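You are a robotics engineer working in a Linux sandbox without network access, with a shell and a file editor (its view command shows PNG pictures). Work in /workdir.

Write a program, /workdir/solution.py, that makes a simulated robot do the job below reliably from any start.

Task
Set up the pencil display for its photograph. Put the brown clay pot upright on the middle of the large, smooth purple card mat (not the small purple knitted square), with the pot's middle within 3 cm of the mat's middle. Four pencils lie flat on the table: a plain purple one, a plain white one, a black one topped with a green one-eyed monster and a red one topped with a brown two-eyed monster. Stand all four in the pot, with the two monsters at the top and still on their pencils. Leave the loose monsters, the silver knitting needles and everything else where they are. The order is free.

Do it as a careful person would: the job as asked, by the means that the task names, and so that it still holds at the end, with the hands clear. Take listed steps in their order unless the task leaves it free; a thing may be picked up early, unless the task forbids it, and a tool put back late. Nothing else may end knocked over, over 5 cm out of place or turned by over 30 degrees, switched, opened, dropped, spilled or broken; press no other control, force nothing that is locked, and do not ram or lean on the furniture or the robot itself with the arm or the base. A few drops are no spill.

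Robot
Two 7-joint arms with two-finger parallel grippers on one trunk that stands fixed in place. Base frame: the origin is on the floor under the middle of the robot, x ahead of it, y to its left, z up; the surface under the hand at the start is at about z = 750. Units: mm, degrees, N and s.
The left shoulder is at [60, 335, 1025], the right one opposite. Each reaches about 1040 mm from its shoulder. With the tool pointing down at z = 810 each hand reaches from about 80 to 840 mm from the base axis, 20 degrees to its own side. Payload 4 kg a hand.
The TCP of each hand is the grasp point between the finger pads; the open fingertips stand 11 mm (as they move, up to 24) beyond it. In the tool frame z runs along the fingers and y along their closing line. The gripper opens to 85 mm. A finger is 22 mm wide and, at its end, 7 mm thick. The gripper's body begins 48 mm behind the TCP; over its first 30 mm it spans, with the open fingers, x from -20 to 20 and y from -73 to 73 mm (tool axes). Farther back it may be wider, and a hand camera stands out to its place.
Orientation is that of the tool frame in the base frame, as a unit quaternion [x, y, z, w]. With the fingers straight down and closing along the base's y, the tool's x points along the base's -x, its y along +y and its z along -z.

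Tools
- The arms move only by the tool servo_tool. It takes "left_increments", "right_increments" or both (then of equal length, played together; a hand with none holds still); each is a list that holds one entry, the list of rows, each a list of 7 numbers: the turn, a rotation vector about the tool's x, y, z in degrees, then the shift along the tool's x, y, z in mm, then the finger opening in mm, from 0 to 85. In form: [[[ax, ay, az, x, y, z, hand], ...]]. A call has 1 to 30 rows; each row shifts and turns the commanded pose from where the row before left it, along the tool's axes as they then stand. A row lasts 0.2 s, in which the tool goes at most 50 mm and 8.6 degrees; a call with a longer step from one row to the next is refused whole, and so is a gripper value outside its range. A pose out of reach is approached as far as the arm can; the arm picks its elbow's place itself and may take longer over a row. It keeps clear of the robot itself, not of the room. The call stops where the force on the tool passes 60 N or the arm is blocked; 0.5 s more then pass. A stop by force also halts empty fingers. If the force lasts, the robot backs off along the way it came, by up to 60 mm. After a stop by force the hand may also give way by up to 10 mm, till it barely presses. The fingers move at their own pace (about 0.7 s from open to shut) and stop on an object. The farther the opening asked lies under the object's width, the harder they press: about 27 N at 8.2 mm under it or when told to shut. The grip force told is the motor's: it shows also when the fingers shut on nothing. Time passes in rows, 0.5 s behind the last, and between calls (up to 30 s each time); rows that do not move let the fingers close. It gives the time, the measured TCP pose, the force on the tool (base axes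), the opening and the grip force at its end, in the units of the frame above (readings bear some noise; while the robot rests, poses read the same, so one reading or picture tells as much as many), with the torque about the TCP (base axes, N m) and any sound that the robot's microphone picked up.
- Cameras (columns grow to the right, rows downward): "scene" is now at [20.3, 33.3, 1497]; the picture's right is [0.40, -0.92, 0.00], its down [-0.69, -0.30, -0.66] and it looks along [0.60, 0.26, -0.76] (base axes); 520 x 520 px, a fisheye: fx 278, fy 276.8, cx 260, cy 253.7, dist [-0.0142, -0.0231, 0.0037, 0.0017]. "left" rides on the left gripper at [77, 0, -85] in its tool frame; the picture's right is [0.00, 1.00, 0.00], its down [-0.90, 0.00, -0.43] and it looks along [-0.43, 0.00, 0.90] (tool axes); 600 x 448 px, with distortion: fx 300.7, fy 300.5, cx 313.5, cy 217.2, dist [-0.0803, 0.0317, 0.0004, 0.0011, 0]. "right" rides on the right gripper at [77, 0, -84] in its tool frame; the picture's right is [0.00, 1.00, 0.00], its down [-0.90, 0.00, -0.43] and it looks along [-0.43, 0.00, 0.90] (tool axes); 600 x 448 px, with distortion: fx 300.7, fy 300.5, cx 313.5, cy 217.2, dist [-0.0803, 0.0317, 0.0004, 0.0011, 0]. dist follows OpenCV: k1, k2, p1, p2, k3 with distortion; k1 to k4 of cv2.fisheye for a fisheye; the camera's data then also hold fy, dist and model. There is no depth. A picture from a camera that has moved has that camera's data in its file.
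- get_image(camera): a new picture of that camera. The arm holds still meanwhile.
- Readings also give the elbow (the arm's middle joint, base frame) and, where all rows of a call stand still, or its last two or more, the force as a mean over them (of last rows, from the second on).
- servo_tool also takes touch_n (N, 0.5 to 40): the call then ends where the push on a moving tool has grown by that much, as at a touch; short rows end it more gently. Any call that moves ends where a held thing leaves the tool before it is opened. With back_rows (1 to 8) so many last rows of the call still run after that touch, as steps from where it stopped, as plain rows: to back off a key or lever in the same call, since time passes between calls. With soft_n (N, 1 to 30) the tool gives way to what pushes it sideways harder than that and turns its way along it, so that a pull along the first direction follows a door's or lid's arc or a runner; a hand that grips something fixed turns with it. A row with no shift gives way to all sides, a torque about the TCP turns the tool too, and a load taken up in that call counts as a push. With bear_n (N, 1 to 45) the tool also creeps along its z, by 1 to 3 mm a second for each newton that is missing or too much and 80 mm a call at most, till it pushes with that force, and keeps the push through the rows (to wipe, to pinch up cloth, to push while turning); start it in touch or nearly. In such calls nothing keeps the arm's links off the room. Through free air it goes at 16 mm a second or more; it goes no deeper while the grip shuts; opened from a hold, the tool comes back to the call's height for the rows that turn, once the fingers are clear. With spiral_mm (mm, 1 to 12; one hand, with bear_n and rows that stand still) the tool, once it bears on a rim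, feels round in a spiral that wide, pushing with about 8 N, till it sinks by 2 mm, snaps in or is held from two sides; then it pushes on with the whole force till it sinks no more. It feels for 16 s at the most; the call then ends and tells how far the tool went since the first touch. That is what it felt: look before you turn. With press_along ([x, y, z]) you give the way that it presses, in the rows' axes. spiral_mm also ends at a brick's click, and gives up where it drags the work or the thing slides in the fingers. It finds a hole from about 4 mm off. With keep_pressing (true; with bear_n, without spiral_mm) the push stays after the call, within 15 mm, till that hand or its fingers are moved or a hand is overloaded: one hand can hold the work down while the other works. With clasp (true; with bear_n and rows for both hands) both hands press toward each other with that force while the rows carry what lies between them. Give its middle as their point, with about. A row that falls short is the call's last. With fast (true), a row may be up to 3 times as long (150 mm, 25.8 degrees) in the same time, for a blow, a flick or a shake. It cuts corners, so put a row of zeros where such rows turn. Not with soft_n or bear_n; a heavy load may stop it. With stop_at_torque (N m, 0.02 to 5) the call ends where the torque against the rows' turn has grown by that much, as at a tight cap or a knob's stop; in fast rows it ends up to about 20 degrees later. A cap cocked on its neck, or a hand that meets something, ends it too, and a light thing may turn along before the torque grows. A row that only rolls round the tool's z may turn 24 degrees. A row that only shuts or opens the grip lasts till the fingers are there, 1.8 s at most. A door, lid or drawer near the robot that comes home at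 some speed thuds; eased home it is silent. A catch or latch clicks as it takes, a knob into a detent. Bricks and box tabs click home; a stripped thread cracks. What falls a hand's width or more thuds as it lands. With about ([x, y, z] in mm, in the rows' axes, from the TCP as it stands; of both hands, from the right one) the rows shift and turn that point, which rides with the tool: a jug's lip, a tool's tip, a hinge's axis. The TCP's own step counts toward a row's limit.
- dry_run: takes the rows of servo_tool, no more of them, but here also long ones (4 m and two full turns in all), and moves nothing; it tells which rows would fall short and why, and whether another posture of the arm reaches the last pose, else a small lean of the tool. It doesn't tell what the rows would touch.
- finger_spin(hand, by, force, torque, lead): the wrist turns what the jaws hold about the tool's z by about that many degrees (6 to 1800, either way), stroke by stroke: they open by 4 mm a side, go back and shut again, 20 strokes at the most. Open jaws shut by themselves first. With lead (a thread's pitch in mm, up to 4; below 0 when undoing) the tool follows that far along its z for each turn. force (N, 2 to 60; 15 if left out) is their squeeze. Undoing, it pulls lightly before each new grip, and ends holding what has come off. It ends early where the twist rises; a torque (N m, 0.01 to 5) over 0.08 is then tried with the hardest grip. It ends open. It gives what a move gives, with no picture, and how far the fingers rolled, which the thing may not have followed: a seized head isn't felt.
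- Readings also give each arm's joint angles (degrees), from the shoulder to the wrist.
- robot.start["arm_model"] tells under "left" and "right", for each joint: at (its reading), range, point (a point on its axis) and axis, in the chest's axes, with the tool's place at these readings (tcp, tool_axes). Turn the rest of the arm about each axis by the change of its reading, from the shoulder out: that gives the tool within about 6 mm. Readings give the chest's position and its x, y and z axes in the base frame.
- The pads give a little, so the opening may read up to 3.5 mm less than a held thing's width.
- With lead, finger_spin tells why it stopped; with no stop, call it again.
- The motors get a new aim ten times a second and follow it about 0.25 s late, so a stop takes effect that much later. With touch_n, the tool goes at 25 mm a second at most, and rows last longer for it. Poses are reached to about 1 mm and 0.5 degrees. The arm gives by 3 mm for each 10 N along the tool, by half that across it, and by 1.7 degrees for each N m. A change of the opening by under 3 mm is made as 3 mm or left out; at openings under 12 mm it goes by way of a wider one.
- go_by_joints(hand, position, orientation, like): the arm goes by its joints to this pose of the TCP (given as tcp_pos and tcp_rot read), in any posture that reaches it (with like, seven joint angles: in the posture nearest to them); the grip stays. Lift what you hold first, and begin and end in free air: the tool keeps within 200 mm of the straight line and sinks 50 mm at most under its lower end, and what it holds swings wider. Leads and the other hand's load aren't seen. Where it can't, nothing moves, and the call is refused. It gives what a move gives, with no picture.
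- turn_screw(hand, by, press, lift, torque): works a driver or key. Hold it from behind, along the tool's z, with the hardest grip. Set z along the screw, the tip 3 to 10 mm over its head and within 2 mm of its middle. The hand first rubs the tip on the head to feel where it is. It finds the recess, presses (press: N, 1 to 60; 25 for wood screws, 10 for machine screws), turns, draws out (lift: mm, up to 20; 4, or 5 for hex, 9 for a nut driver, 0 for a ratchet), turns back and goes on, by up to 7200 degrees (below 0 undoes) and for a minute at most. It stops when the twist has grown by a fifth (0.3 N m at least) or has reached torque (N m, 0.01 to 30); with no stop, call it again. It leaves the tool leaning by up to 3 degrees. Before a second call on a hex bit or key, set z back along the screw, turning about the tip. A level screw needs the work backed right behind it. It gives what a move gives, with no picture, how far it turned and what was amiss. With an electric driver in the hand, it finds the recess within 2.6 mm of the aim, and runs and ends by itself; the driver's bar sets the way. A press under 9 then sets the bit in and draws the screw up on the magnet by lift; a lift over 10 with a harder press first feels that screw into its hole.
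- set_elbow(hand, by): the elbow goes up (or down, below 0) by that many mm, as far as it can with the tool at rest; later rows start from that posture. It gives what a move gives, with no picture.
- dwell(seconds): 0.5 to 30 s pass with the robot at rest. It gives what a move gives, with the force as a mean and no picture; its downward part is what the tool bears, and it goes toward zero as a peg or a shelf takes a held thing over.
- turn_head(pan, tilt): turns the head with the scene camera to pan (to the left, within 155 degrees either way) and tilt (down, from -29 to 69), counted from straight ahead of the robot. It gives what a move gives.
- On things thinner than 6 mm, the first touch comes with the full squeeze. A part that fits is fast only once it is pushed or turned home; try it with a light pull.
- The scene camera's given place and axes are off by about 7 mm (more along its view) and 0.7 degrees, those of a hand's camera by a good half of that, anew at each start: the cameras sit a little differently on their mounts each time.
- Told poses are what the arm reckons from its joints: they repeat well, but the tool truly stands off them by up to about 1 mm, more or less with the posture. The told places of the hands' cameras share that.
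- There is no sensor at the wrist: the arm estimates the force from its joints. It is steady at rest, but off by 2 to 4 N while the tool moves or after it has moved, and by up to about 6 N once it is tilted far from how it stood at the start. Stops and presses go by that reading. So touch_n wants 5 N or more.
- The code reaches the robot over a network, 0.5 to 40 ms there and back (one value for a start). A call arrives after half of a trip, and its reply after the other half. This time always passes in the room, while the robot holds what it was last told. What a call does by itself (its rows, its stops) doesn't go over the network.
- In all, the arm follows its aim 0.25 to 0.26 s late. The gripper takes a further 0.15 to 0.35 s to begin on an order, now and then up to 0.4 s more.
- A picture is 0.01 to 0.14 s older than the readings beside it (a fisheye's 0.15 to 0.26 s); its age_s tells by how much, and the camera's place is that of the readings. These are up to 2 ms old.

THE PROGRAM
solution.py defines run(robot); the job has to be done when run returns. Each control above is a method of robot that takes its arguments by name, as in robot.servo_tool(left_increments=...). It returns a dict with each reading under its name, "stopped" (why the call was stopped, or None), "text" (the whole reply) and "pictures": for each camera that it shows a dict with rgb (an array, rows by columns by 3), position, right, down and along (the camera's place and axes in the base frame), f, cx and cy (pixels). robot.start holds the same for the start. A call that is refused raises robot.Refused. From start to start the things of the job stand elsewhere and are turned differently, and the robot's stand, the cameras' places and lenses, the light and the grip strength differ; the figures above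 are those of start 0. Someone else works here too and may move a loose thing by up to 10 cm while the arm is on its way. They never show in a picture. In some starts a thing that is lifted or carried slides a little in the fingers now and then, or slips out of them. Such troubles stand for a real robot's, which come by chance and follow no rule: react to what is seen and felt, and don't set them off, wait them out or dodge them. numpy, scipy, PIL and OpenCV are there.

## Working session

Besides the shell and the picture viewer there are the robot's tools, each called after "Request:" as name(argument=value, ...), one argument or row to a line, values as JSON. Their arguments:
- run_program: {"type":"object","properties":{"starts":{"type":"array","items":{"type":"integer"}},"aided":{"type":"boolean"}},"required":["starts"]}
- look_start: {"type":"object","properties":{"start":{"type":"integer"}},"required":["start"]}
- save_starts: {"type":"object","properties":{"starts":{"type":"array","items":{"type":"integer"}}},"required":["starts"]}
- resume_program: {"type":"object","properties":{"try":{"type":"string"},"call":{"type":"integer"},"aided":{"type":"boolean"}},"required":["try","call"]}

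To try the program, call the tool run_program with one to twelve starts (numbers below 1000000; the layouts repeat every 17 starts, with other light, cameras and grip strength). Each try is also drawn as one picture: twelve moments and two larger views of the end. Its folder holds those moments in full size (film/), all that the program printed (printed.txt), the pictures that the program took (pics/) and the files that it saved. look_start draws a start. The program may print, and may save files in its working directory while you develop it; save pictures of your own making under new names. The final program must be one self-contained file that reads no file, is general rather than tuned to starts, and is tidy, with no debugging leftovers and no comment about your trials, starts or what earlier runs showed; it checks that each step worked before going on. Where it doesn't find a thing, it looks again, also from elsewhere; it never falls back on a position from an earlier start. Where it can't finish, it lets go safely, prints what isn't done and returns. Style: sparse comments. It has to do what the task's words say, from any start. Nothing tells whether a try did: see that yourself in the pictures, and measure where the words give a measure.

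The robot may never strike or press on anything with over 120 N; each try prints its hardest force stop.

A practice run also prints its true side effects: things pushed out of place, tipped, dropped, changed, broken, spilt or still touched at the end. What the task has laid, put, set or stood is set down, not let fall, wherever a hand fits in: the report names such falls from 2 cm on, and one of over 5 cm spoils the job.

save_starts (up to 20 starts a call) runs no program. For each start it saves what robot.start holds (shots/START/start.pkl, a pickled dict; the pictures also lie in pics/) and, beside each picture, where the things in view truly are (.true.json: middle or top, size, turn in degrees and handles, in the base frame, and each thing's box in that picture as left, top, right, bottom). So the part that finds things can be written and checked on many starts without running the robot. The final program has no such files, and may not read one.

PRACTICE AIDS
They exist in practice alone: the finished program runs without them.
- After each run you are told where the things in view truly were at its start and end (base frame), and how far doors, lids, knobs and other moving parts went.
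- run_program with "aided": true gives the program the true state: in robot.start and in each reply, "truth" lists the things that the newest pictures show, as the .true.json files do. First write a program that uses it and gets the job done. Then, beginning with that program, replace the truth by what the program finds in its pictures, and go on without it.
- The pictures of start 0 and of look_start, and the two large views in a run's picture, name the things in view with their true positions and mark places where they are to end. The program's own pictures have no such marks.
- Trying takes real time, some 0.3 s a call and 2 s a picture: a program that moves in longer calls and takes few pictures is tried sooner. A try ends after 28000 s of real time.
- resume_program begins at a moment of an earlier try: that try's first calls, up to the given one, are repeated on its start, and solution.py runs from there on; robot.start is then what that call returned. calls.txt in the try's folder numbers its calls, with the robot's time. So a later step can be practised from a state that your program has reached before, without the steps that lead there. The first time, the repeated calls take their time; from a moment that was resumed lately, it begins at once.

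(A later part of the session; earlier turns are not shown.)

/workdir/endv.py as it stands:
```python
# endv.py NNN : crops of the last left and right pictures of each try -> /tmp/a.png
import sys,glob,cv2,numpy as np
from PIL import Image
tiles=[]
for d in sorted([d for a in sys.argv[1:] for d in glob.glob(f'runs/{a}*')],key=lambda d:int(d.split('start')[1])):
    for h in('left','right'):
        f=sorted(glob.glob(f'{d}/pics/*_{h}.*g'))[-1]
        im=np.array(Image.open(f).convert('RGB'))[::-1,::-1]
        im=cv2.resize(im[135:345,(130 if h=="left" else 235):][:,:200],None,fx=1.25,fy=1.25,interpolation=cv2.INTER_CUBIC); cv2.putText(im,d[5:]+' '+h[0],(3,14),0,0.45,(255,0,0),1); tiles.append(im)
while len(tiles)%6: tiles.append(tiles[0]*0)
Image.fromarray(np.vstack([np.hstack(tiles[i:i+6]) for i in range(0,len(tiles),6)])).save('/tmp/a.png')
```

Request:
run_program(
  starts=[3001,3002,3003,3004,3005,3006,3007,3008,3009,3010],
)

```text
start 3001: the program ran to its end; ended at 313 s after 184 calls; force stops 0; side effects: none; picture: runs/032_start3001/film.png
truly, at the start (base frame, mm): clay pot middle [546.0, -133.0, 783.0], turned 163.0 degrees; display mat middle [836.0, -50.0, 751.0], turned -90.0 degrees; blunt pencil middle [520.0, 65.0, 754.0], turned -90.0 degrees; clay pot top [546.0, -133.0, 755.0], turned 163.0 degrees; blunt pencil middle [440.0, -190.0, 754.0], turned -90.0 degrees; pencil middle [413.0, -14.0, 761.0], turned -14.0 degrees; pencil middle [309.0, -75.0, 759.0], turned -92.0 degrees; three-eyed monster topper middle [538.0, -261.0, 771.0], turned -76.0 degrees; eyeless monster topper middle [535.0, -359.0, 766.0], turned -98.0 degrees; row counter button middle [560.0, 185.0, 774.0], slid to -0.0 (shut 0.0, open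 4.0); one-eyed monster topper middle [403.0, -76.0, 765.0], turned -14.0 degrees; shaggy monster topper middle [638.0, -285.0, 773.0], turned -110.0 degrees; eyeless monster topper middle [629.0, -356.0, 766.0], turned -80.0 degrees; row counter middle [570.0, 185.0, 761.0], turned -90.0 degrees; yarn oddment middle [520.0, 250.0, 766.0], turned -90.0 degrees; yarn strand middle [634.0, 95.0, 751.0]
truly, at the end (base frame, mm): clay pot middle [832.0, -49.0, 784.0], turned 159.0 degrees; display mat middle [836.0, -50.0, 751.0], turned -90.0 degrees; blunt pencil middle [840.0, -26.0, 822.0], turned 130.0 degrees; clay pot top [832.0, -49.0, 756.0], turned 159.0 degrees; blunt pencil middle [847.0, -30.0, 823.0], turned -120.0 degrees; pencil middle [846.0, -63.0, 814.0], turned -12.0 degrees; pencil middle [827.0, -24.0, 823.0], turned 74.0 degrees; knitting mill crank middle [590.0, 381.0, 918.0], turned to 0.0 degrees (shut 0.0, open 360.0); needle ring middle [590.0, 495.0, 901.0], turned to 0.0 degrees (shut 0.0, open 360.0); eyeless monster topper middle [535.0, -359.0, 766.0], turned -98.0 degrees; three-eyed monster topper middle [538.0, -261.0, 771.0], turned -76.0 degrees; yarn oddment middle [520.0, 250.0, 766.0], turned -90.0 degrees; yarn oddment middle [580.0, 262.0, 766.0], turned -40.0 degrees; knitted square middle [526.0, -484.0, 753.0], its own corners [[487.0, -431.0, 754.0], [494.0, -532.0, 753.0], [563.0, -537.0, 753.0], [556.0, -437.0, 753.0]], 100% lying open; eyeless monster topper middle [629.0, -356.0, 766.0], turned -80.0 degrees; shaggy monster topper middle [638.0, -285.0, 773.0], turned -110.0 degrees
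truly, parts that move: row counter button slides from 0 (shut) to 4 (open) mm: -0 at the start, -0 to -0 on the way, -0 at the end; knitting mill crank turns from 0 (shut) to 360 (open) degrees: 0 at the start, 0 to 0 on the way, 0 at the end; needle ring turns from 0 (shut) to 360 (open) degrees: 0 at the start, 0 to 0 on the way, 0 at the end
The display is set up.

start 3002: the program ran to its end; ended at 306 s after 177 calls; force stops 0; side effects: none; picture: runs/032_start3002/film.png
truly, at the start (base frame, mm): clay pot middle [625.0, -92.0, 783.0], turned 49.0 degrees; display mat middle [836.0, 0.0, 751.0], turned -90.0 degrees; blunt pencil middle [520.0, 115.0, 754.0], turned -90.0 degrees; clay pot top [625.0, -92.0, 755.0], turned 49.0 degrees; blunt pencil middle [440.0, -140.0, 754.0], turned -90.0 degrees; pencil middle [413.0, 36.0, 761.0], turned -14.0 degrees; pencil middle [309.0, -25.0, 759.0], turned -92.0 degrees; eyeless monster topper middle [535.0, -309.0, 766.0], turned -98.0 degrees; three-eyed monster topper middle [538.0, -211.0, 771.0], turned -76.0 degrees; eyeless monster topper middle [629.0, -305.0, 766.0], turned -80.0 degrees; row counter button middle [560.0, 235.0, 774.0], slid to -0.0 (shut 0.0, open 4.0); shaggy monster topper middle [638.0, -235.0, 773.0], turned -110.0 degrees; knitted square middle [526.0, -434.0, 753.0], its own corners [[487.0, -381.0, 754.0], [494.0, -481.0, 753.0], [563.0, -487.0, 753.0], [556.0, -387.0, 753.0]], 100% lying open; yarn oddment middle [520.0, 300.0, 766.0], turned -90.0 degrees; knitting mill crank middle [590.0, 431.0, 918.0], turned to 0.0 degrees (shut 0.0, open 360.0); row counter middle [570.0, 235.0, 761.0], turned -90.0 degrees
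truly, at the end (base frame, mm): clay pot middle [835.0, 3.0, 784.0], turned 46.0 degrees; display mat middle [836.0, 0.0, 751.0], turned -90.0 degrees; blunt pencil middle [846.0, 24.0, 823.0], turned -73.0 degrees; clay pot top [835.0, 3.0, 756.0], turned 46.0 degrees; blunt pencil middle [853.0, 20.0, 822.0], turned -138.0 degrees; pencil middle [847.0, -13.0, 815.0], turned -21.0 degrees; pencil middle [833.0, 28.0, 823.0], turned 132.0 degrees; knitting mill crank middle [590.0, 431.0, 918.0], turned to 0.0 degrees (shut 0.0, open 360.0); needle ring middle [590.0, 545.0, 901.0], turned to 0.0 degrees (shut 0.0, open 360.0); yarn oddment middle [520.0, 300.0, 766.0], turned -90.0 degrees; eyeless monster topper middle [535.0, -309.0, 766.0], turned -98.0 degrees; yarn oddment middle [580.0, 312.0, 766.0], turned -40.0 degrees; knitted square middle [526.0, -434.0, 753.0], its own corners [[487.0, -381.0, 754.0], [494.0, -481.0, 753.0], [563.0, -487.0, 753.0], [556.0, -387.0, 753.0]], 100% lying open; three-eyed monster topper middle [538.0, -211.0, 771.0], turned -76.0 degrees; row counter middle [570.0, 235.0, 761.0], turned -90.0 degrees; eyeless monster topper middle [629.0, -305.0, 766.0], turned -80.0 degrees
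truly, parts that move: row counter button slides from 0 (shut) to 4 (open) mm: -0 at the start, -0 to -0 on the way, -0 at the end; knitting mill crank turns from 0 (shut) to 360 (open) degrees: 0 at the start, 0 to 0 on the way, 0 at the end; needle ring turns from 0 (shut) to 360 (open) degrees: 0 at the start, 0 to 0 on the way, 0 at the end; counter reset button slides from 0 (shut) to 4 (open) mm: -0 at the start, -0 to -0 on the way, -0 at the end
The display is set up.

start 3003: the program ran to its end; ended at 310 s after 179 calls; force stops 0; side effects: none; picture: runs/032_start3003/film.png
truly, at the start (base frame, mm): clay pot middle [653.0, -11.0, 783.0], turned 73.0 degrees; display mat middle [836.0, 50.0, 751.0], turned -90.0 degrees; blunt pencil middle [520.0, 165.0, 754.0], turned -90.0 degrees; clay pot top [653.0, -11.0, 755.0], turned 73.0 degrees; blunt pencil middle [440.0, -90.0, 754.0], turned -90.0 degrees; pencil middle [413.0, 86.0, 761.0], turned -14.0 degrees; pencil middle [309.0, 25.0, 759.0], turned -92.0 degrees; row counter button middle [560.0, 285.0, 774.0], slid to -0.0 (shut 0.0, open 4.0); row counter middle [570.0, 285.0, 761.0], turned -90.0 degrees; yarn oddment middle [520.0, 350.0, 766.0], turned -90.0 degrees; knitting mill crank middle [590.0, 481.0, 918.0], turned to 0.0 degrees (shut 0.0, open 360.0); three-eyed monster topper middle [538.0, -161.0, 771.0], turned -76.0 degrees; yarn oddment middle [580.0, 362.0, 766.0], turned -40.0 degrees; yarn strand middle [634.0, 195.0, 751.0]; one-eyed monster topper middle [403.0, 24.0, 765.0], turned -14.0 degrees; eyeless monster topper middle [535.0, -259.0, 766.0], turned -98.0 degrees
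truly, at the end (base frame, mm): clay pot middle [836.0, 50.0, 784.0], turned 74.0 degrees; display mat middle [836.0, 50.0, 751.0], turned -90.0 degrees; blunt pencil middle [845.0, 72.0, 823.0], turned -109.0 degrees; clay pot top [836.0, 50.0, 756.0], turned 74.0 degrees; blunt pencil middle [853.0, 69.0, 823.0], turned -55.0 degrees; pencil middle [849.0, 37.0, 813.0], turned -14.0 degrees; pencil middle [823.0, 71.0, 823.0], turned 131.0 degrees; knitting mill crank middle [590.0, 481.0, 918.0], turned to 0.0 degrees (shut 0.0, open 360.0); yarn oddment middle [520.0, 350.0, 766.0], turned -90.0 degrees; eyeless monster topper middle [535.0, -259.0, 766.0], turned -98.0 degrees; knitted square middle [526.0, -384.0, 753.0], its own corners [[487.0, -331.0, 754.0], [494.0, -432.0, 753.0], [563.0, -437.0, 753.0], [556.0, -337.0, 753.0]], 100% lying open; needle ring middle [590.0, 595.0, 901.0], turned to 0.0 degrees (shut 0.0, open 360.0); yarn oddment middle [580.0, 362.0, 766.0], turned -40.0 degrees; row counter middle [570.0, 285.0, 761.0], turned -90.0 degrees; knitted eye middle [510.0, -485.0, 764.0], turned -90.0 degrees; knitted eye middle [550.0, -485.0, 764.0], turned 60.0 degrees
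truly, parts that move: row counter button slides from 0 (shut) to 4 (open) mm: -0 at the start, -0 to -0 on the way, -0 at the end; knitting mill crank turns from 0 (shut) to 360 (open) degrees: 0 at the start, 0 to 0 on the way, 0 at the end; needle ring turns from 0 (shut) to 360 (open) degrees: 0 at the start, 0 to 0 on the way, 0 at the end; counter reset button slides from 0 (shut) to 4 (open) mm: -0 at the start, -0 to -0 on the way, -0 at the end
The display is set up.

start 3004: the program ran to its end; ended at 310 s after 182 calls; force stops 0; side effects: none; picture: runs/032_start3004/film.png
truly, at the start (base frame, mm): clay pot middle [613.0, 7.0, 783.0], turned 139.0 degrees; display mat middle [836.0, 0.0, 751.0], turned -90.0 degrees; blunt pencil middle [520.0, 115.0, 754.0], turned -90.0 degrees; clay pot top [613.0, 7.0, 755.0], turned 139.0 degrees; blunt pencil middle [440.0, -140.0, 754.0], turned -90.0 degrees; pencil middle [413.0, 36.0, 761.0], turned -14.0 degrees; pencil middle [309.0, -25.0, 759.0], turned -92.0 degrees; knitting mill crank middle [590.0, 431.0, 918.0], turned to 0.0 degrees (shut 0.0, open 360.0); three-eyed monster topper middle [538.0, -211.0, 771.0], turned -76.0 degrees; row counter button middle [560.0, 235.0, 774.0], slid to -0.0 (shut 0.0, open 4.0); eyeless monster topper middle [535.0, -309.0, 766.0], turned -98.0 degrees; yarn oddment middle [520.0, 300.0, 766.0], turned -90.0 degrees; row counter middle [570.0, 235.0, 761.0], turned -90.0 degrees; yarn oddment middle [580.0, 312.0, 766.0], turned -40.0 degrees; shaggy monster topper middle [638.0, -235.0, 773.0], turned -110.0 degrees; eyeless monster topper middle [629.0, -306.0, 766.0], turned -80.0 degrees
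truly, at the end (base frame, mm): clay pot middle [839.0, 1.0, 784.0], turned 140.0 degrees; display mat middle [836.0, 0.0, 751.0], turned -90.0 degrees; blunt pencil middle [849.0, 22.0, 821.0], turned 173.0 degrees; clay pot top [839.0, 1.0, 756.0], turned 140.0 degrees; blunt pencil middle [863.0, 8.0, 825.0], turned 167.0 degrees; pencil middle [839.0, -16.0, 812.0], turned 25.0 degrees; pencil middle [830.0, 25.0, 823.0], turned 124.0 degrees; knitting mill crank middle [590.0, 431.0, 918.0], turned to 0.0 degrees (shut 0.0, open 360.0); needle ring middle [590.0, 545.0, 901.0], turned to 0.0 degrees (shut 0.0, open 360.0); yarn oddment middle [520.0, 300.0, 766.0], turned -90.0 degrees; eyeless monster topper middle [535.0, -309.0, 766.0], turned -98.0 degrees; yarn oddment middle [580.0, 312.0, 766.0], turned -40.0 degrees; knitted square middle [526.0, -434.0, 753.0], its own corners [[487.0, -381.0, 754.0], [494.0, -482.0, 753.0], [563.0, -487.0, 753.0], [556.0, -387.0, 753.0]], 100% lying open; three-eyed monster topper middle [538.0, -211.0, 771.0], turned -76.0 degrees; row counter middle [570.0, 235.0, 761.0], turned -90.0 degrees; eyeless monster topper middle [629.0, -306.0, 766.0], turned -80.0 degrees
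truly, parts that move: knitting mill crank turns from 0 (shut) to 360 (open) degrees: 0 at the start, 0 to 0 on the way, 0 at the end; row counter button slides from 0 (shut) to 4 (open) mm: -0 at the start, -0 to -0 on the way, -0 at the end; needle ring turns from 0 (shut) to 360 (open) degrees: 0 at the start, 0 to 0 on the way, 0 at the end
The display is set up.

start 3005: the program ran to its end; ended at 354 s after 208 calls; force stops 0; side effects: none; picture: runs/032_start3005/film.png
truly, at the start (base frame, mm): clay pot middle [542.0, -69.0, 783.0], turned 137.0 degrees; display mat middle [836.0, 0.0, 751.0], turned -90.0 degrees; blunt pencil middle [520.0, 115.0, 754.0], turned -90.0 degrees; clay pot top [542.0, -69.0, 755.0], turned 137.0 degrees; blunt pencil middle [440.0, -140.0, 754.0], turned -90.0 degrees; pencil middle [413.0, 36.0, 761.0], turned -14.0 degrees; pencil middle [309.0, -25.0, 759.0], turned -92.0 degrees; row counter button middle [560.0, 235.0, 774.0], slid to -0.0 (shut 0.0, open 4.0); row counter middle [570.0, 235.0, 761.0], turned -90.0 degrees; yarn oddment middle [520.0, 300.0, 766.0], turned -90.0 degrees; knitting mill crank middle [590.0, 431.0, 918.0], turned to 0.0 degrees (shut 0.0, open 360.0); yarn oddment middle [580.0, 312.0, 766.0], turned -40.0 degrees; yarn oddment middle [640.0, 300.0, 766.0], turned 10.0 degrees; yarn strand middle [634.0, 145.0, 751.0]; three-eyed monster topper middle [538.0, -211.0, 771.0], turned -76.0 degrees; eyeless monster topper middle [535.0, -309.0, 766.0], turned -98.0 degrees
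truly, at the end (base frame, mm): clay pot middle [834.0, 4.0, 784.0], turned 134.0 degrees; display mat middle [836.0, 0.0, 751.0], turned -90.0 degrees; blunt pencil middle [848.0, 24.0, 823.0], turned -121.0 degrees; clay pot top [834.0, 4.0, 756.0], turned 134.0 degrees; blunt pencil middle [855.0, 19.0, 824.0], turned -136.0 degrees; pencil middle [851.0, -5.0, 813.0], turned 27.0 degrees; pencil middle [833.0, 29.0, 823.0], turned 75.0 degrees; knitting mill crank middle [590.0, 431.0, 918.0], turned to 0.0 degrees (shut 0.0, open 360.0); needle ring middle [590.0, 545.0, 901.0], turned to 0.0 degrees (shut 0.0, open 360.0); yarn oddment middle [520.0, 300.0, 766.0], turned -90.0 degrees; eyeless monster topper middle [535.0, -309.0, 766.0], turned -98.0 degrees; yarn oddment middle [580.0, 312.0, 766.0], turned -40.0 degrees; knitted square middle [526.0, -434.0, 753.0], its own corners [[487.0, -381.0, 754.0], [494.0, -482.0, 753.0], [563.0, -487.0, 753.0], [556.0, -387.0, 753.0]], 100% lying open; three-eyed monster topper middle [538.0, -211.0, 771.0], turned -76.0 degrees; row counter middle [570.0, 235.0, 761.0], turned -90.0 degrees; eyeless monster topper middle [629.0, -306.0, 766.0], turned -80.0 degrees
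truly, parts that move: row counter button slides from 0 (shut) to 4 (open) mm: -0 at the start, -0 to -0 on the way, -0 at the end; knitting mill crank turns from 0 (shut) to 360 (open) degrees: 0 at the start, 0 to 0 on the way, 0 at the end; needle ring turns from 0 (shut) to 360 (open) degrees: 0 at the start, 0 to 0 on the way, 0 at the end; counter reset button slides from 0 (shut) to 4 (open) mm: -0 at the start, -0 to -0 on the way, -0 at the end
Looking again: the white pencil is not in the fingers
The display is set up.

start 3006: the program ran to its end; ended at 321 s after 183 calls; force stops 0; side effects: none; picture: runs/032_start3006/film.png
truly, at the start (base frame, mm): clay pot middle [650.0, -24.0, 783.0], turned -73.0 degrees; display mat middle [836.0, 0.0, 751.0], turned -90.0 degrees; blunt pencil middle [520.0, 115.0, 754.0], turned -90.0 degrees; clay pot top [650.0, -24.0, 755.0], turned -73.0 degrees; blunt pencil middle [440.0, -140.0, 754.0], turned -90.0 degrees; pencil middle [413.0, 36.0, 761.0], turned -14.0 degrees; pencil middle [309.0, -25.0, 759.0], turned -92.0 degrees; row counter button middle [560.0, 235.0, 774.0], slid to -0.0 (shut 0.0, open 4.0); row counter middle [570.0, 235.0, 761.0], turned -90.0 degrees; yarn oddment middle [520.0, 300.0, 766.0], turned -90.0 degrees; three-eyed monster topper middle [538.0, -211.0, 771.0], turned -76.0 degrees; knitting mill crank middle [590.0, 431.0, 918.0], turned to 0.0 degrees (shut 0.0, open 360.0); yarn oddment middle [580.0, 312.0, 766.0], turned -40.0 degrees; yarn strand middle [634.0, 145.0, 751.0]; eyeless monster topper middle [535.0, -309.0, 766.0], turned -98.0 degrees; yarn oddment middle [640.0, 300.0, 766.0], turned 10.0 degrees
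truly, at the end (base frame, mm): clay pot middle [844.0, 2.0, 784.0], turned -70.0 degrees; display mat middle [836.0, 0.0, 751.0], turned -90.0 degrees; blunt pencil middle [858.0, 20.0, 820.0], turned -125.0 degrees; clay pot top [844.0, 2.0, 756.0], turned -70.0 degrees; blunt pencil middle [869.0, 6.0, 825.0], turned -139.0 degrees; pencil middle [846.0, -16.0, 812.0], turned -22.0 degrees; pencil middle [838.0, 26.0, 823.0], turned 148.0 degrees; knitting mill crank middle [590.0, 431.0, 918.0], turned to 0.0 degrees (shut 0.0, open 360.0); needle ring middle [590.0, 545.0, 901.0], turned to 0.0 degrees (shut 0.0, open 360.0); yarn oddment middle [520.0, 300.0, 766.0], turned -90.0 degrees; eyeless monster topper middle [535.0, -309.0, 766.0], turned -98.0 degrees; yarn oddment middle [580.0, 312.0, 766.0], turned -40.0 degrees; knitted square middle [526.0, -434.0, 753.0], its own corners [[487.0, -381.0, 754.0], [494.0, -482.0, 753.0], [563.0, -487.0, 753.0], [556.0, -387.0, 753.0]], 100% lying open; three-eyed monster topper middle [538.0, -211.0, 771.0], turned -76.0 degrees; row counter middle [570.0, 235.0, 761.0], turned -90.0 degrees; eyeless monster topper middle [629.0, -306.0, 766.0], turned -80.0 degrees
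truly, parts that move: row counter button slides from 0 (shut) to 4 (open) mm: -0 at the start, -0 to -0 on the way, -0 at the end; knitting mill crank turns from 0 (shut) to 360 (open) degrees: 0 at the start, 0 to 0 on the way, 0 at the end; needle ring turns from 0 (shut) to 360 (open) degrees: 0 at the start, 0 to 0 on the way, 0 at the end; counter reset button slides from 0 (shut) to 4 (open) mm: -0 at the start, -0 to -0 on the way, -0 at the end
The display is set up.

start 3007: the program ran to its end; ended at 309 s after 179 calls; force stops 0; side effects: none; picture: runs/032_start3007/film.png
truly, at the start (base frame, mm): clay pot middle [600.0, -157.0, 783.0], turned 97.0 degrees; display mat middle [836.0, -50.0, 751.0], turned -90.0 degrees; blunt pencil middle [520.0, 65.0, 754.0], turned -90.0 degrees; clay pot top [600.0, -157.0, 755.0], turned 97.0 degrees; blunt pencil middle [440.0, -190.0, 754.0], turned -90.0 degrees; pencil middle [413.0, -14.0, 761.0], turned -14.0 degrees; pencil middle [309.0, -75.0, 759.0], turned -92.0 degrees; eyeless monster topper middle [535.0, -359.0, 766.0], turned -98.0 degrees; three-eyed monster topper middle [538.0, -261.0, 771.0], turned -76.0 degrees; eyeless monster topper middle [629.0, -356.0, 766.0], turned -80.0 degrees; shaggy monster topper middle [638.0, -285.0, 773.0], turned -110.0 degrees; knitted square middle [526.0, -484.0, 753.0], its own corners [[487.0, -431.0, 754.0], [494.0, -532.0, 753.0], [563.0, -537.0, 753.0], [556.0, -437.0, 753.0]], 100% lying open; knitted square middle [620.0, -490.0, 753.0], its own corners [[590.0, -431.0, 753.0], [580.0, -531.0, 753.0], [647.0, -549.0, 755.0], [658.0, -449.0, 753.0]], 100% lying open; stuffing wad middle [717.0, -374.0, 759.0];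 row counter button middle [560.0, 185.0, 774.0], slid to -0.0 (shut 0.0, open 4.0); knitting mill crank middle [590.0, 381.0, 918.0], turned to 0.0 degrees (shut 0.0, open 360.0)
truly, at the end (base frame, mm): clay pot middle [834.0, -47.0, 784.0], turned 96.0 degrees; display mat middle [836.0, -50.0, 751.0], turned -90.0 degrees; blunt pencil middle [842.0, -24.0, 823.0], turned 145.0 degrees; clay pot top [834.0, -47.0, 756.0], turned 96.0 degrees; blunt pencil middle [852.0, -29.0, 824.0], turned -127.0 degrees; pencil middle [847.0, -61.0, 812.0], turned 8.0 degrees; pencil middle [824.0, -24.0, 824.0], turned 151.0 degrees; knitting mill crank middle [590.0, 381.0, 918.0], turned to 0.0 degrees (shut 0.0, open 360.0); needle ring middle [590.0, 495.0, 901.0], turned to 0.0 degrees (shut 0.0, open 360.0); eyeless monster topper middle [535.0, -359.0, 766.0], turned -98.0 degrees; yarn oddment middle [520.0, 250.0, 766.0], turned -90.0 degrees; three-eyed monster topper middle [538.0, -261.0, 771.0], turned -76.0 degrees; yarn oddment middle [580.0, 262.0, 766.0], turned -40.0 degrees; knitted square middle [526.0, -484.0, 753.0], its own corners [[487.0, -431.0, 754.0], [494.0, -532.0, 753.0], [563.0, -537.0, 753.0], [556.0, -437.0, 753.0]], 100% lying open; eyeless monster topper middle [629.0, -356.0, 766.0], turned -80.0 degrees; shaggy monster topper middle [638.0, -285.0, 773.0], turned -110.0 degrees
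truly, parts that move: row counter button slides from 0 (shut) to 4 (open) mm: -0 at the start, -0 to -0 on the way, -0 at the end; knitting mill crank turns from 0 (shut) to 360 (open) degrees: 0 at the start, 0 to 0 on the way, 0 at the end; needle ring turns from 0 (shut) to 360 (open) degrees: 0 at the start, 0 to 0 on the way, 0 at the end; counter reset button slides from 0 (shut) to 4 (open) mm: -0 at the start, -0 to -0 on the way, -0 at the end
The display is set up.

start 3008: the program ran to its end; ended at 331 s after 188 calls; force stops 0; side effects: none; picture: runs/032_start3008/film.png
truly, at the start (base frame, mm): clay pot middle [562.0, -119.0, 783.0], turned -27.0 degrees; display mat middle [836.0, 0.0, 751.0], turned -90.0 degrees; blunt pencil middle [520.0, 115.0, 754.0], turned -90.0 degrees; clay pot top [562.0, -119.0, 755.0], turned -27.0 degrees; blunt pencil middle [440.0, -140.0, 754.0], turned -90.0 degrees; pencil middle [413.0, 36.0, 761.0], turned -14.0 degrees; pencil middle [309.0, -25.0, 759.0], turned -92.0 degrees; row counter button middle [560.0, 235.0, 774.0], slid to -0.0 (shut 0.0, open 4.0); row counter middle [570.0, 235.0, 761.0], turned -90.0 degrees; yarn strand middle [634.0, 145.0, 751.0]; yarn oddment middle [520.0, 300.0, 766.0], turned -90.0 degrees; yarn oddment middle [580.0, 312.0, 766.0], turned -40.0 degrees; eyeless monster topper middle [535.0, -309.0, 766.0], turned -98.0 degrees; knitting mill crank middle [590.0, 431.0, 918.0], turned to 0.0 degrees (shut 0.0, open 360.0); three-eyed monster topper middle [538.0, -211.0, 771.0], turned -76.0 degrees; one-eyed monster topper middle [403.0, -26.0, 765.0], turned -14.0 degrees
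truly, at the end (base frame, mm): clay pot middle [838.0, 1.0, 784.0], turned -31.0 degrees; display mat middle [836.0, 0.0, 751.0], turned -90.0 degrees; blunt pencil middle [847.0, 21.0, 818.0], turned 154.0 degrees; clay pot top [838.0, 1.0, 756.0], turned -31.0 degrees; pencil middle [851.0, -15.0, 817.0], turned -14.0 degrees; pencil middle [834.0, 25.0, 823.0], turned 118.0 degrees; knitting mill crank middle [590.0, 431.0, 918.0], turned to 0.0 degrees (shut 0.0, open 360.0); needle ring middle [590.0, 545.0, 901.0], turned to 0.0 degrees (shut 0.0, open 360.0); yarn oddment middle [520.0, 300.0, 766.0], turned -90.0 degrees; eyeless monster topper middle [535.0, -309.0, 766.0], turned -98.0 degrees; yarn oddment middle [580.0, 312.0, 766.0], turned -40.0 degrees; knitted square middle [526.0, -434.0, 753.0], its own corners [[487.0, -381.0, 754.0], [494.0, -482.0, 753.0], [563.0, -487.0, 753.0], [556.0, -387.0, 753.0]], 100% lying open; three-eyed monster topper middle [538.0, -211.0, 771.0], turned -76.0 degrees; row counter middle [570.0, 235.0, 761.0], turned -90.0 degrees; eyeless monster topper middle [629.0, -306.0, 766.0], turned -80.0 degrees; knitted eye middle [510.0, -535.0, 764.0], turned -90.0 degrees
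truly, parts that move: row counter button slides from 0 (shut) to 4 (open) mm: -0 at the start, -0 to -0 on the way, -0 at the end; knitting mill crank turns from 0 (shut) to 360 (open) degrees: 0 at the start, 0 to 0 on the way, 0 at the end; needle ring turns from 0 (shut) to 360 (open) degrees: 0 at the start, 0 to 0 on the way, 0 at the end; counter reset button slides from 0 (shut) to 4 (open) mm: -0 at the start, -0 to -0 on the way, -0 at the end
Looking again: the white pencil is no longer where it was
The display is set up.

start 3009: the program ran to its end; ended at 309 s after 177 calls; force stops 0; side effects: none; picture: runs/032_start3009/film.png
truly, at the start (base frame, mm): clay pot middle [573.0, -104.0, 783.0], turned -60.0 degrees; display mat middle [836.0, 0.0, 751.0], turned -90.0 degrees; blunt pencil middle [520.0, 115.0, 754.0], turned -90.0 degrees; clay pot top [573.0, -104.0, 755.0], turned -60.0 degrees; blunt pencil middle [440.0, -140.0, 754.0], turned -90.0 degrees; pencil middle [413.0, 36.0, 761.0], turned -14.0 degrees; pencil middle [309.0, -25.0, 759.0], turned -92.0 degrees; row counter button middle [560.0, 235.0, 774.0], slid to -0.0 (shut 0.0, open 4.0); row counter middle [570.0, 235.0, 761.0], turned -90.0 degrees; yarn oddment middle [520.0, 300.0, 766.0], turned -90.0 degrees; knitting mill crank middle [590.0, 431.0, 918.0], turned to 0.0 degrees (shut 0.0, open 360.0); yarn oddment middle [580.0, 312.0, 766.0], turned -40.0 degrees; three-eyed monster topper middle [538.0, -211.0, 771.0], turned -76.0 degrees; yarn strand middle [634.0, 145.0, 751.0]; yarn oddment middle [640.0, 300.0, 766.0], turned 10.0 degrees; eyeless monster topper middle [535.0, -309.0, 766.0], turned -98.0 degrees
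truly, at the end (base frame, mm): clay pot middle [831.0, 4.0, 784.0], turned -65.0 degrees; display mat middle [836.0, 0.0, 751.0], turned -90.0 degrees; blunt pencil middle [841.0, 23.0, 818.0], turned 102.0 degrees; clay pot top [831.0, 4.0, 756.0], turned -65.0 degrees; pencil middle [845.0, -13.0, 817.0], turned -17.0 degrees; pencil middle [829.0, 28.0, 822.0], turned 128.0 degrees; knitting mill crank middle [590.0, 431.0, 918.0], turned to 0.0 degrees (shut 0.0, open 360.0); needle ring middle [590.0, 545.0, 901.0], turned to 0.0 degrees (shut 0.0, open 360.0); yarn oddment middle [520.0, 300.0, 766.0], turned -90.0 degrees; eyeless monster topper middle [535.0, -309.0, 766.0], turned -98.0 degrees; yarn oddment middle [580.0, 312.0, 766.0], turned -40.0 degrees; knitted square middle [526.0, -434.0, 753.0], its own corners [[487.0, -381.0, 754.0], [494.0, -482.0, 753.0], [563.0, -487.0, 753.0], [556.0, -387.0, 753.0]], 100% lying open; three-eyed monster topper middle [538.0, -211.0, 771.0], turned -76.0 degrees; row counter middle [570.0, 235.0, 761.0], turned -90.0 degrees; eyeless monster topper middle [629.0, -306.0, 766.0], turned -80.0 degrees; knitted eye middle [510.0, -535.0, 764.0], turned -90.0 degrees
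truly, parts that move: row counter button slides from 0 (shut) to 4 (open) mm: -0 at the start, -0 to -0 on the way, -0 at the end; knitting mill crank turns from 0 (shut) to 360 (open) degrees: 0 at the start, 0 to 0 on the way, 0 at the end; needle ring turns from 0 (shut) to 360 (open) degrees: 0 at the start, 0 to 0 on the way, 0 at the end; counter reset button slides from 0 (shut) to 4 (open) mm: -0 at the start, -0 to -0 on the way, -0 at the end
The display is set up.

start 3010: the program ran to its end; ended at 313 s after 184 calls; force stops 0; side effects: none; picture: runs/032_start3010/film.png
truly, at the start (base frame, mm): clay pot middle [627.0, 57.0, 783.0], turned -46.0 degrees; display mat middle [836.0, 50.0, 751.0], turned -90.0 degrees; blunt pencil middle [520.0, 165.0, 754.0], turned -90.0 degrees; clay pot top [627.0, 57.0, 755.0], turned -46.0 degrees; blunt pencil middle [440.0, -90.0, 754.0], turned -90.0 degrees; pencil middle [413.0, 86.0, 761.0], turned -14.0 degrees; pencil middle [309.0, 25.0, 759.0], turned -92.0 degrees; knitting mill crank middle [590.0, 481.0, 918.0], turned to 0.0 degrees (shut 0.0, open 360.0); row counter button middle [560.0, 285.0, 774.0], slid to -0.0 (shut 0.0, open 4.0); yarn oddment middle [520.0, 350.0, 766.0], turned -90.0 degrees; yarn oddment middle [580.0, 362.0, 766.0], turned -40.0 degrees; row counter middle [570.0, 285.0, 761.0], turned -90.0 degrees; yarn oddment middle [640.0, 350.0, 766.0], turned 10.0 degrees; three-eyed monster topper middle [538.0, -161.0, 771.0], turned -76.0 degrees; eyeless monster topper middle [535.0, -259.0, 766.0], turned -98.0 degrees; shaggy monster topper middle [638.0, -185.0, 773.0], turned -110.0 degrees
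truly, at the end (base frame, mm): clay pot middle [834.0, 53.0, 784.0], turned -46.0 degrees; display mat middle [836.0, 50.0, 751.0], turned -90.0 degrees; blunt pencil middle [844.0, 74.0, 823.0], turned 122.0 degrees; clay pot top [834.0, 53.0, 756.0], turned -46.0 degrees; blunt pencil middle [852.0, 70.0, 823.0], turned -119.0 degrees; pencil middle [837.0, 35.0, 812.0], turned -80.0 degrees; pencil middle [832.0, 72.0, 825.0], turned 113.0 degrees; knitting mill crank middle [590.0, 481.0, 918.0], turned to 0.0 degrees (shut 0.0, open 360.0); yarn oddment middle [520.0, 350.0, 766.0], turned -90.0 degrees; eyeless monster topper middle [535.0, -259.0, 766.0], turned -98.0 degrees; knitted square middle [526.0, -384.0, 753.0], its own corners [[487.0, -331.0, 754.0], [494.0, -432.0, 753.0], [563.0, -437.0, 753.0], [556.0, -337.0, 753.0]], 100% lying open; needle ring middle [590.0, 595.0, 901.0], turned to 0.0 degrees (shut 0.0, open 360.0); yarn oddment middle [580.0, 362.0, 766.0], turned -40.0 degrees; row counter middle [570.0, 285.0, 761.0], turned -90.0 degrees; knitted eye middle [510.0, -485.0, 764.0], turned -90.0 degrees; knitted eye middle [550.0, -485.0, 764.0], turned 60.0 degrees
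truly, parts that move: knitting mill crank turns from 0 (shut) to 360 (open) degrees: 0 at the start, 0 to 0 on the way, 0 at the end; row counter button slides from 0 (shut) to 4 (open) mm: -0 at the start, -0 to -0 on the way, -0 at the end; needle ring turns from 0 (shut) to 360 (open) degrees: 0 at the start, 0 to 0 on the way, 0 at the end; counter reset button slides from 0 (shut) to 4 (open) mm: -0 at the start, -0 to -0 on the way, -0 at the end
The display is set up.
```

```bash
cd /workdir; python endv.py 032; md5sum solution.py bak/final_v12.py runs/032_start3001/solution.py; for s in 3005 3008; do echo == $s; sed -n 36,80p runs/032_start$s/calls.txt | cut -c1-110 | paste - - - ; ls runs/032_start$s/pics | grep -v json | sed -n 14,30p | xargs; done
```

```text
d1845feacc864eb5eb7c5c0bd05d598c  solution.py
d1845feacc864eb5eb7c5c0bd05d598c  bak/final_v12.py
d1845feacc864eb5eb7c5c0bd05d598c  runs/032_start3001/solution.py
== 3005
36 65.4 s go_by_joints	37 68.8 s go_by_joints	38 71.1 s go_by_joints
39 71.1 s get_image	40 71.4 s get_image	41 73.6 s servo_tool
42 77.5 s go_by_joints	43 80.3 s go_by_joints	44 80.4 s get_image
45 83.9 s servo_tool	46 83.9 s get_image	47 86.0 s servo_tool
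48 86.0 s get_image	49 87.0 s servo_tool	50 88.2 s servo_tool
51 88.9 s servo_tool	52 89.0 s get_image	53 90.7 s servo_tool
54 92.8 s servo_tool	55 95.3 s servo_tool	56 97.2 s servo_tool
57 103.1 s go_by_joints	58 103.1 s get_image	59 105.3 s servo_tool
60 111.2 s go_by_joints	61 111.2 s get_image	62 114.7 s servo_tool
63 114.7 s get_image	64 116.8 s servo_tool	65 116.8 s get_image
66 117.8 s servo_tool	67 119.2 s servo_tool	68 119.9 s servo_tool
69 119.9 s get_image	70 121.7 s servo_tool	71 124.2 s servo_tool
72 127.4 s go_by_joints	73 130.1 s go_by_joints	74 131.3 s go_by_joints
75 131.3 s get_image	76 137.1 s servo_tool	77 137.1 s get_image
78 138.6 s servo_tool	79 140.4 s servo_tool	80 140.4 s get_image
030_right.png 032_right.png 034_right.png 040_right.png 049_left.png 050_right.png 055_right.png 058_right.png 060_right.png 065_right.png 073_right.png 077_right.png 079_right.png 081_right.png 086_right.png 094_left.png 096_left.png
== 3008
36 69.8 s go_by_joints	37 72.0 s go_by_joints	38 72.1 s get_image
39 72.4 s get_image	40 74.5 s servo_tool	41 78.3 s go_by_joints
42 81.2 s go_by_joints	43 81.2 s get_image	44 84.8 s servo_tool
45 84.8 s get_image	46 86.9 s servo_tool	47 86.9 s get_image
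48 88.5 s servo_tool	49 88.5 s get_image	50 94.5 s go_by_joints
51 94.6 s get_image	52 100.6 s go_by_joints	53 100.7 s get_image
54 104.2 s servo_tool	55 104.2 s get_image	56 106.3 s servo_tool
57 106.4 s get_image	58 107.3 s servo_tool	59 108.9 s servo_tool
60 109.6 s servo_tool	61 109.7 s get_image	62 111.4 s servo_tool
63 114.0 s servo_tool	64 117.0 s go_by_joints	65 119.7 s go_by_joints
66 120.8 s go_by_joints	67 120.9 s get_image	68 126.7 s servo_tool
69 126.7 s get_image	70 128.3 s servo_tool	71 130.0 s servo_tool
72 130.0 s get_image	73 133.0 s servo_tool	74 134.7 s servo_tool
75 135.5 s servo_tool	76 137.0 s servo_tool	77 138.5 s servo_tool
78 140.5 s servo_tool	79 142.6 s go_by_joints	80 145.8 s go_by_joints
031_right.png 033_right.png 035_right.png 042_right.png 049_left.png 050_right.png 055_right.png 058_right.png 060_right.png 062_right.png 065_right.png 068_right.png 070_right.png 073_right.png 077_right.png 085_left.png 087_left.png
```

View /tmp/a.png

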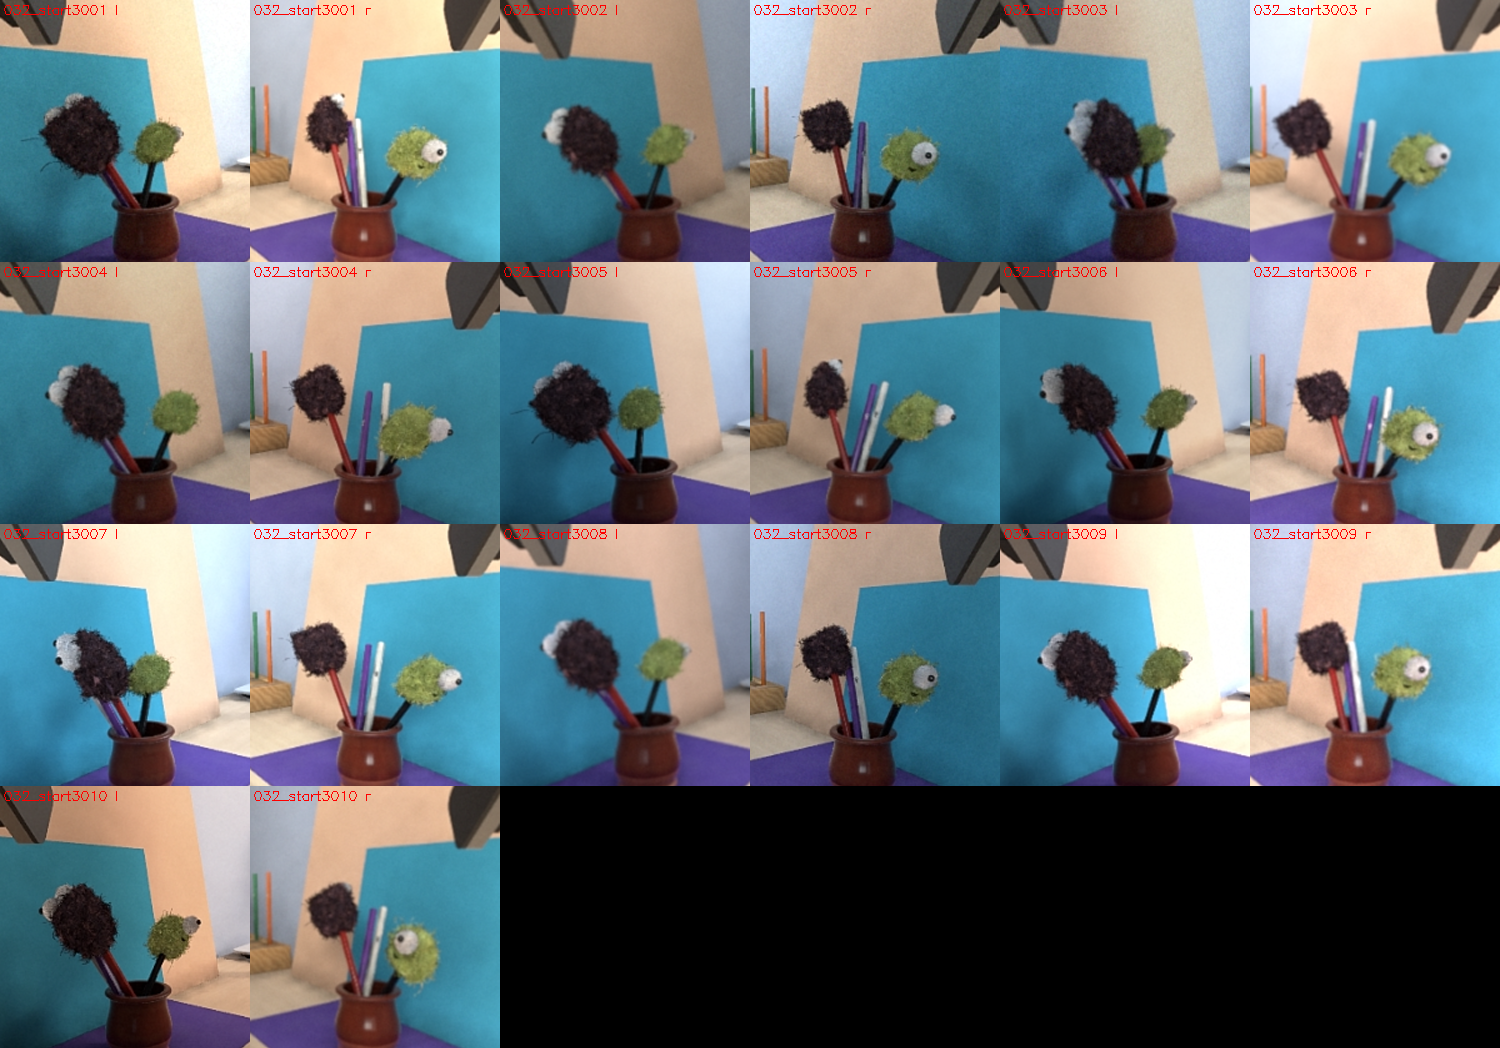

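```bash
cd /workdir && python - <<'EOF'
import cv2,numpy as np
from PIL import Image
T=[]
for s,ns in((3005,(55,65,73,77)),(3008,(55,60,62,68))):
    for n in ns:
        im=np.array(Image.open(f'runs/032_start{s}/pics/{n:03d}_right.png').convert('RGB')); im=cv2.resize(im,None,fx=0.65,fy=0.65,interpolation=cv2.INTER_AREA)
        cv2.putText(im,f'{s} {n}',(4,14),0,0.5,(255,0,0),1); T.append(im)
Image.fromarray(np.vstack([np.hstack(T[:4]),np.hstack(T[4:])])).save('/tmp/a.png')
E={3001:(832,-49,836,-50),3002:(835,3,836,0),3003:(836,50,836,50),3004:(839,1,836,0),3005:(834,4,836,0),3006:(844,2,836,0),3007:(834,-47,836,-50),3008:(838,1,836,0),3009:(831,4,836,0),3010:(834,53,836,50)}
print({k:round(float(np.hypot(a-c,b-d)),1) for k,(a,b,c,d) in E.items()})
EOF
```

```text
{3001: 4.1, 3002: 3.2, 3003: 0.0, 3004: 3.2, 3005: 4.5, 3006: 8.2, 3007: 3.6, 3008: 2.2, 3009: 6.4, 3010: 3.6}
```

View /tmp/a.png

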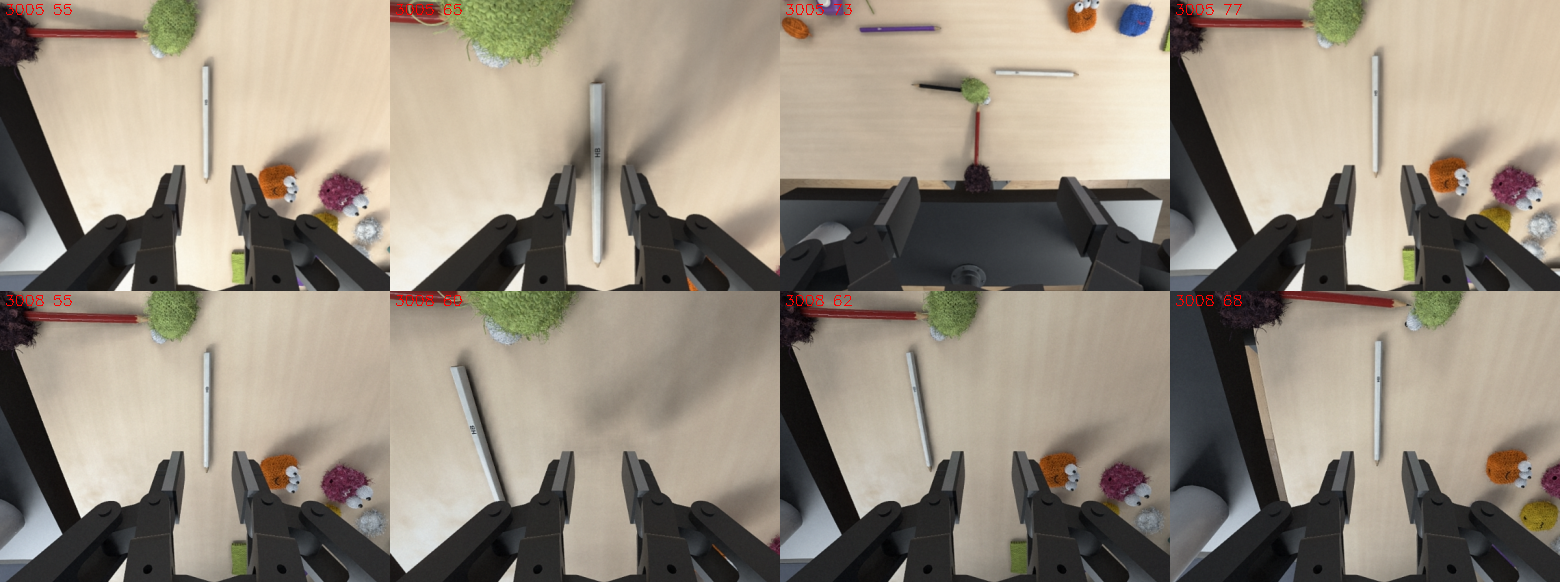

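```bash
cd /workdir; cat > solution.py <<'EOF'
def run(robot):
    s = robot.start
    print({k: s[k] for k in ("time", "right_grip_width", "right_grip_force", "right_tcp_pos", "right_force", "stopped")})
    print(s["text"][:400])
    for _ in range(3):
        r = robot.dwell(seconds=0.5)
        print(r["time"], r["right_grip_width"], r["right_grip_force"])
EOF
```

```text
(no output)
```

Request:
resume_program(
  try="032_start3005",
  call=53,
)

```text
start 3005: the program ran to its end; ended at 94 s after 3 calls; force stops 0; side effects: blunt white is still touched; picture: runs/033_start3005/film.png
truly, at the start (base frame, mm): clay pot middle [542.0, -69.0, 783.0], turned 137.0 degrees; display mat middle [836.0, 0.0, 751.0], turned -90.0 degrees; blunt pencil middle [520.0, 115.0, 754.0], turned -90.0 degrees; clay pot top [542.0, -69.0, 755.0], turned 137.0 degrees; blunt pencil middle [440.0, -140.0, 754.0], turned -90.0 degrees; pencil middle [413.0, 36.0, 761.0], turned -14.0 degrees; pencil middle [309.0, -25.0, 759.0], turned -92.0 degrees; row counter button middle [560.0, 235.0, 774.0], slid to -0.0 (shut 0.0, open 4.0); row counter middle [570.0, 235.0, 761.0], turned -90.0 degrees; yarn oddment middle [520.0, 300.0, 766.0], turned -90.0 degrees; knitting mill crank middle [590.0, 431.0, 918.0], turned to 0.0 degrees (shut 0.0, open 360.0); yarn oddment middle [580.0, 312.0, 766.0], turned -40.0 degrees; yarn oddment middle [640.0, 300.0, 766.0], turned 10.0 degrees; yarn strand middle [634.0, 145.0, 751.0]; three-eyed monster topper middle [538.0, -211.0, 771.0], turned -76.0 degrees; eyeless monster topper middle [535.0, -309.0, 766.0], turned -98.0 degrees
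truly, at the end (base frame, mm): clay pot middle [836.0, 2.0, 784.0], turned 138.0 degrees; display mat middle [836.0, 0.0, 751.0], turned -90.0 degrees; blunt pencil middle [520.0, 115.0, 754.0], turned -90.0 degrees; clay pot top [836.0, 2.0, 756.0], turned 138.0 degrees; blunt pencil middle [441.0, -140.0, 753.0], turned 175.0 degrees; pencil middle [413.0, 36.0, 761.0], turned -14.0 degrees; pencil middle [309.0, -25.0, 759.0], turned -92.0 degrees; one-eyed monster topper middle [403.0, -26.0, 765.0], turned -14.0 degrees; three-eyed monster topper middle [538.0, -211.0, 771.0], turned -76.0 degrees; yarn strand middle [634.0, 145.0, 751.0]; row counter button middle [560.0, 235.0, 774.0], slid to -0.0 (shut 0.0, open 4.0); eyeless monster topper middle [535.0, -309.0, 766.0], turned -98.0 degrees; row counter middle [570.0, 235.0, 761.0], turned -90.0 degrees; yarn oddment middle [640.0, 300.0, 766.0], turned 10.0 degrees; shaggy monster topper middle [638.0, -235.0, 773.0], turned -110.0 degrees; two-eyed monster topper middle [230.0, -26.0, 763.0], turned -92.0 degrees
truly, parts that move: row counter button slides from 0 (shut) to 4 (open) mm: -0 at the start, -0 to -0 on the way, -0 at the end; knitting mill crank turns from 0 (shut) to 360 (open) degrees: 0 at the start, 0 to 0 on the way, 0 at the end; needle ring turns from 0 (shut) to 360 (open) degrees: 0 at the start, 0 to 0 on the way, 0 at the end
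{'time': 90.7, 'right_grip_width': 0.0, 'right_grip_force': 16.0, 'right_tcp_pos': [441.0, -119.8, 780.8], 'right_force': [-0.4, -1.3, 10.4], 'stopped': None}
time: 90.7
left_tcp_pos: [658.2, 176.9, 949.4]
left_tcp_rot: [0.407, 0.764, -0.235, 0.442]
left_force: [-0.8, -1.6, -1.3]
left_mean force: [-0.77, -1.52, -1.29]
left_ft_torque: [0.01, -0.04, 0.29]
left_grip_width: 85.3
left_grip_force: 0.1
left_joint angles: [-25.5, 41.9, -25.3, 103.3, -79.8, 37.0, -46.4]
left_elbow: [308.9, 454.9, 1339.9]
right_tcp_pos: [441.0, -119.8, 780.8]
right_tcp_rot: [0.71
91.7 0.0 15.4
92.7 0.0 15.8
93.7 0.0 15.8
```

```bash
cd /workdir && cp bak/final_v12.py solution.py && md5sum solution.py
```

```text
d1845feacc864eb5eb7c5c0bd05d598c  solution.py
```

```bash
cd /workdir && python - <<'EOF'
import glob,re,collections,numpy as np
np.set_printoptions(precision=1,suppress=True,linewidth=200)
D=collections.defaultdict(list)
for f in sorted(glob.glob('runs/01[2-9]*/log.txt')+glob.glob('runs/02[013]*/log.txt')):
    if 'INJECT' in open(f).read(): continue
    for l in open(f):
        if l.startswith('> move_pencil'): c=l.split()[2]
        m=re.match(r'\s+touch \[([^\]]*)\]',l)
        if m: D[c].append(float(m.group(1).split()[2]))
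for c,v in D.items(): print(c,len(v),np.percentile(v,[0,10,50,90]),np.sort(v)[-6:])
EOF
cat > solution.py <<'EOF'
def run(robot):
    s = robot.start
    print({k: s[k] for k in ("time", "right_grip_width", "right_tcp_pos", "right_force", "stopped")})
    r = robot.dwell(seconds=1)
    print(r["right_tcp_pos"], r["right_force"])
    r = robot.servo_tool(right_increments=[[[0, 0, 0, 0, 0, 3, 30]] * 3], touch_n=5)
    print(r["right_tcp_pos"], r["right_force"], r["stopped"])
EOF
```

```text
white 63 [-1.  -0.7 -0.5  0.2] [0.2 0.3 0.3 0.4 0.6 0.7]
purple 63 [-1.5 -1.  -0.4  0.1] [0.1 0.1 0.4 0.4 0.4 0.5]
black 65 [-1.2 -0.9 -0.4 -0.1] [ 0.   0.   0.1 13.5 14.6 15.7]
red 60 [-1.1 -0.7 -0.4  0.1] [0.1 0.1 0.2 0.3 0.6 2.4]
```

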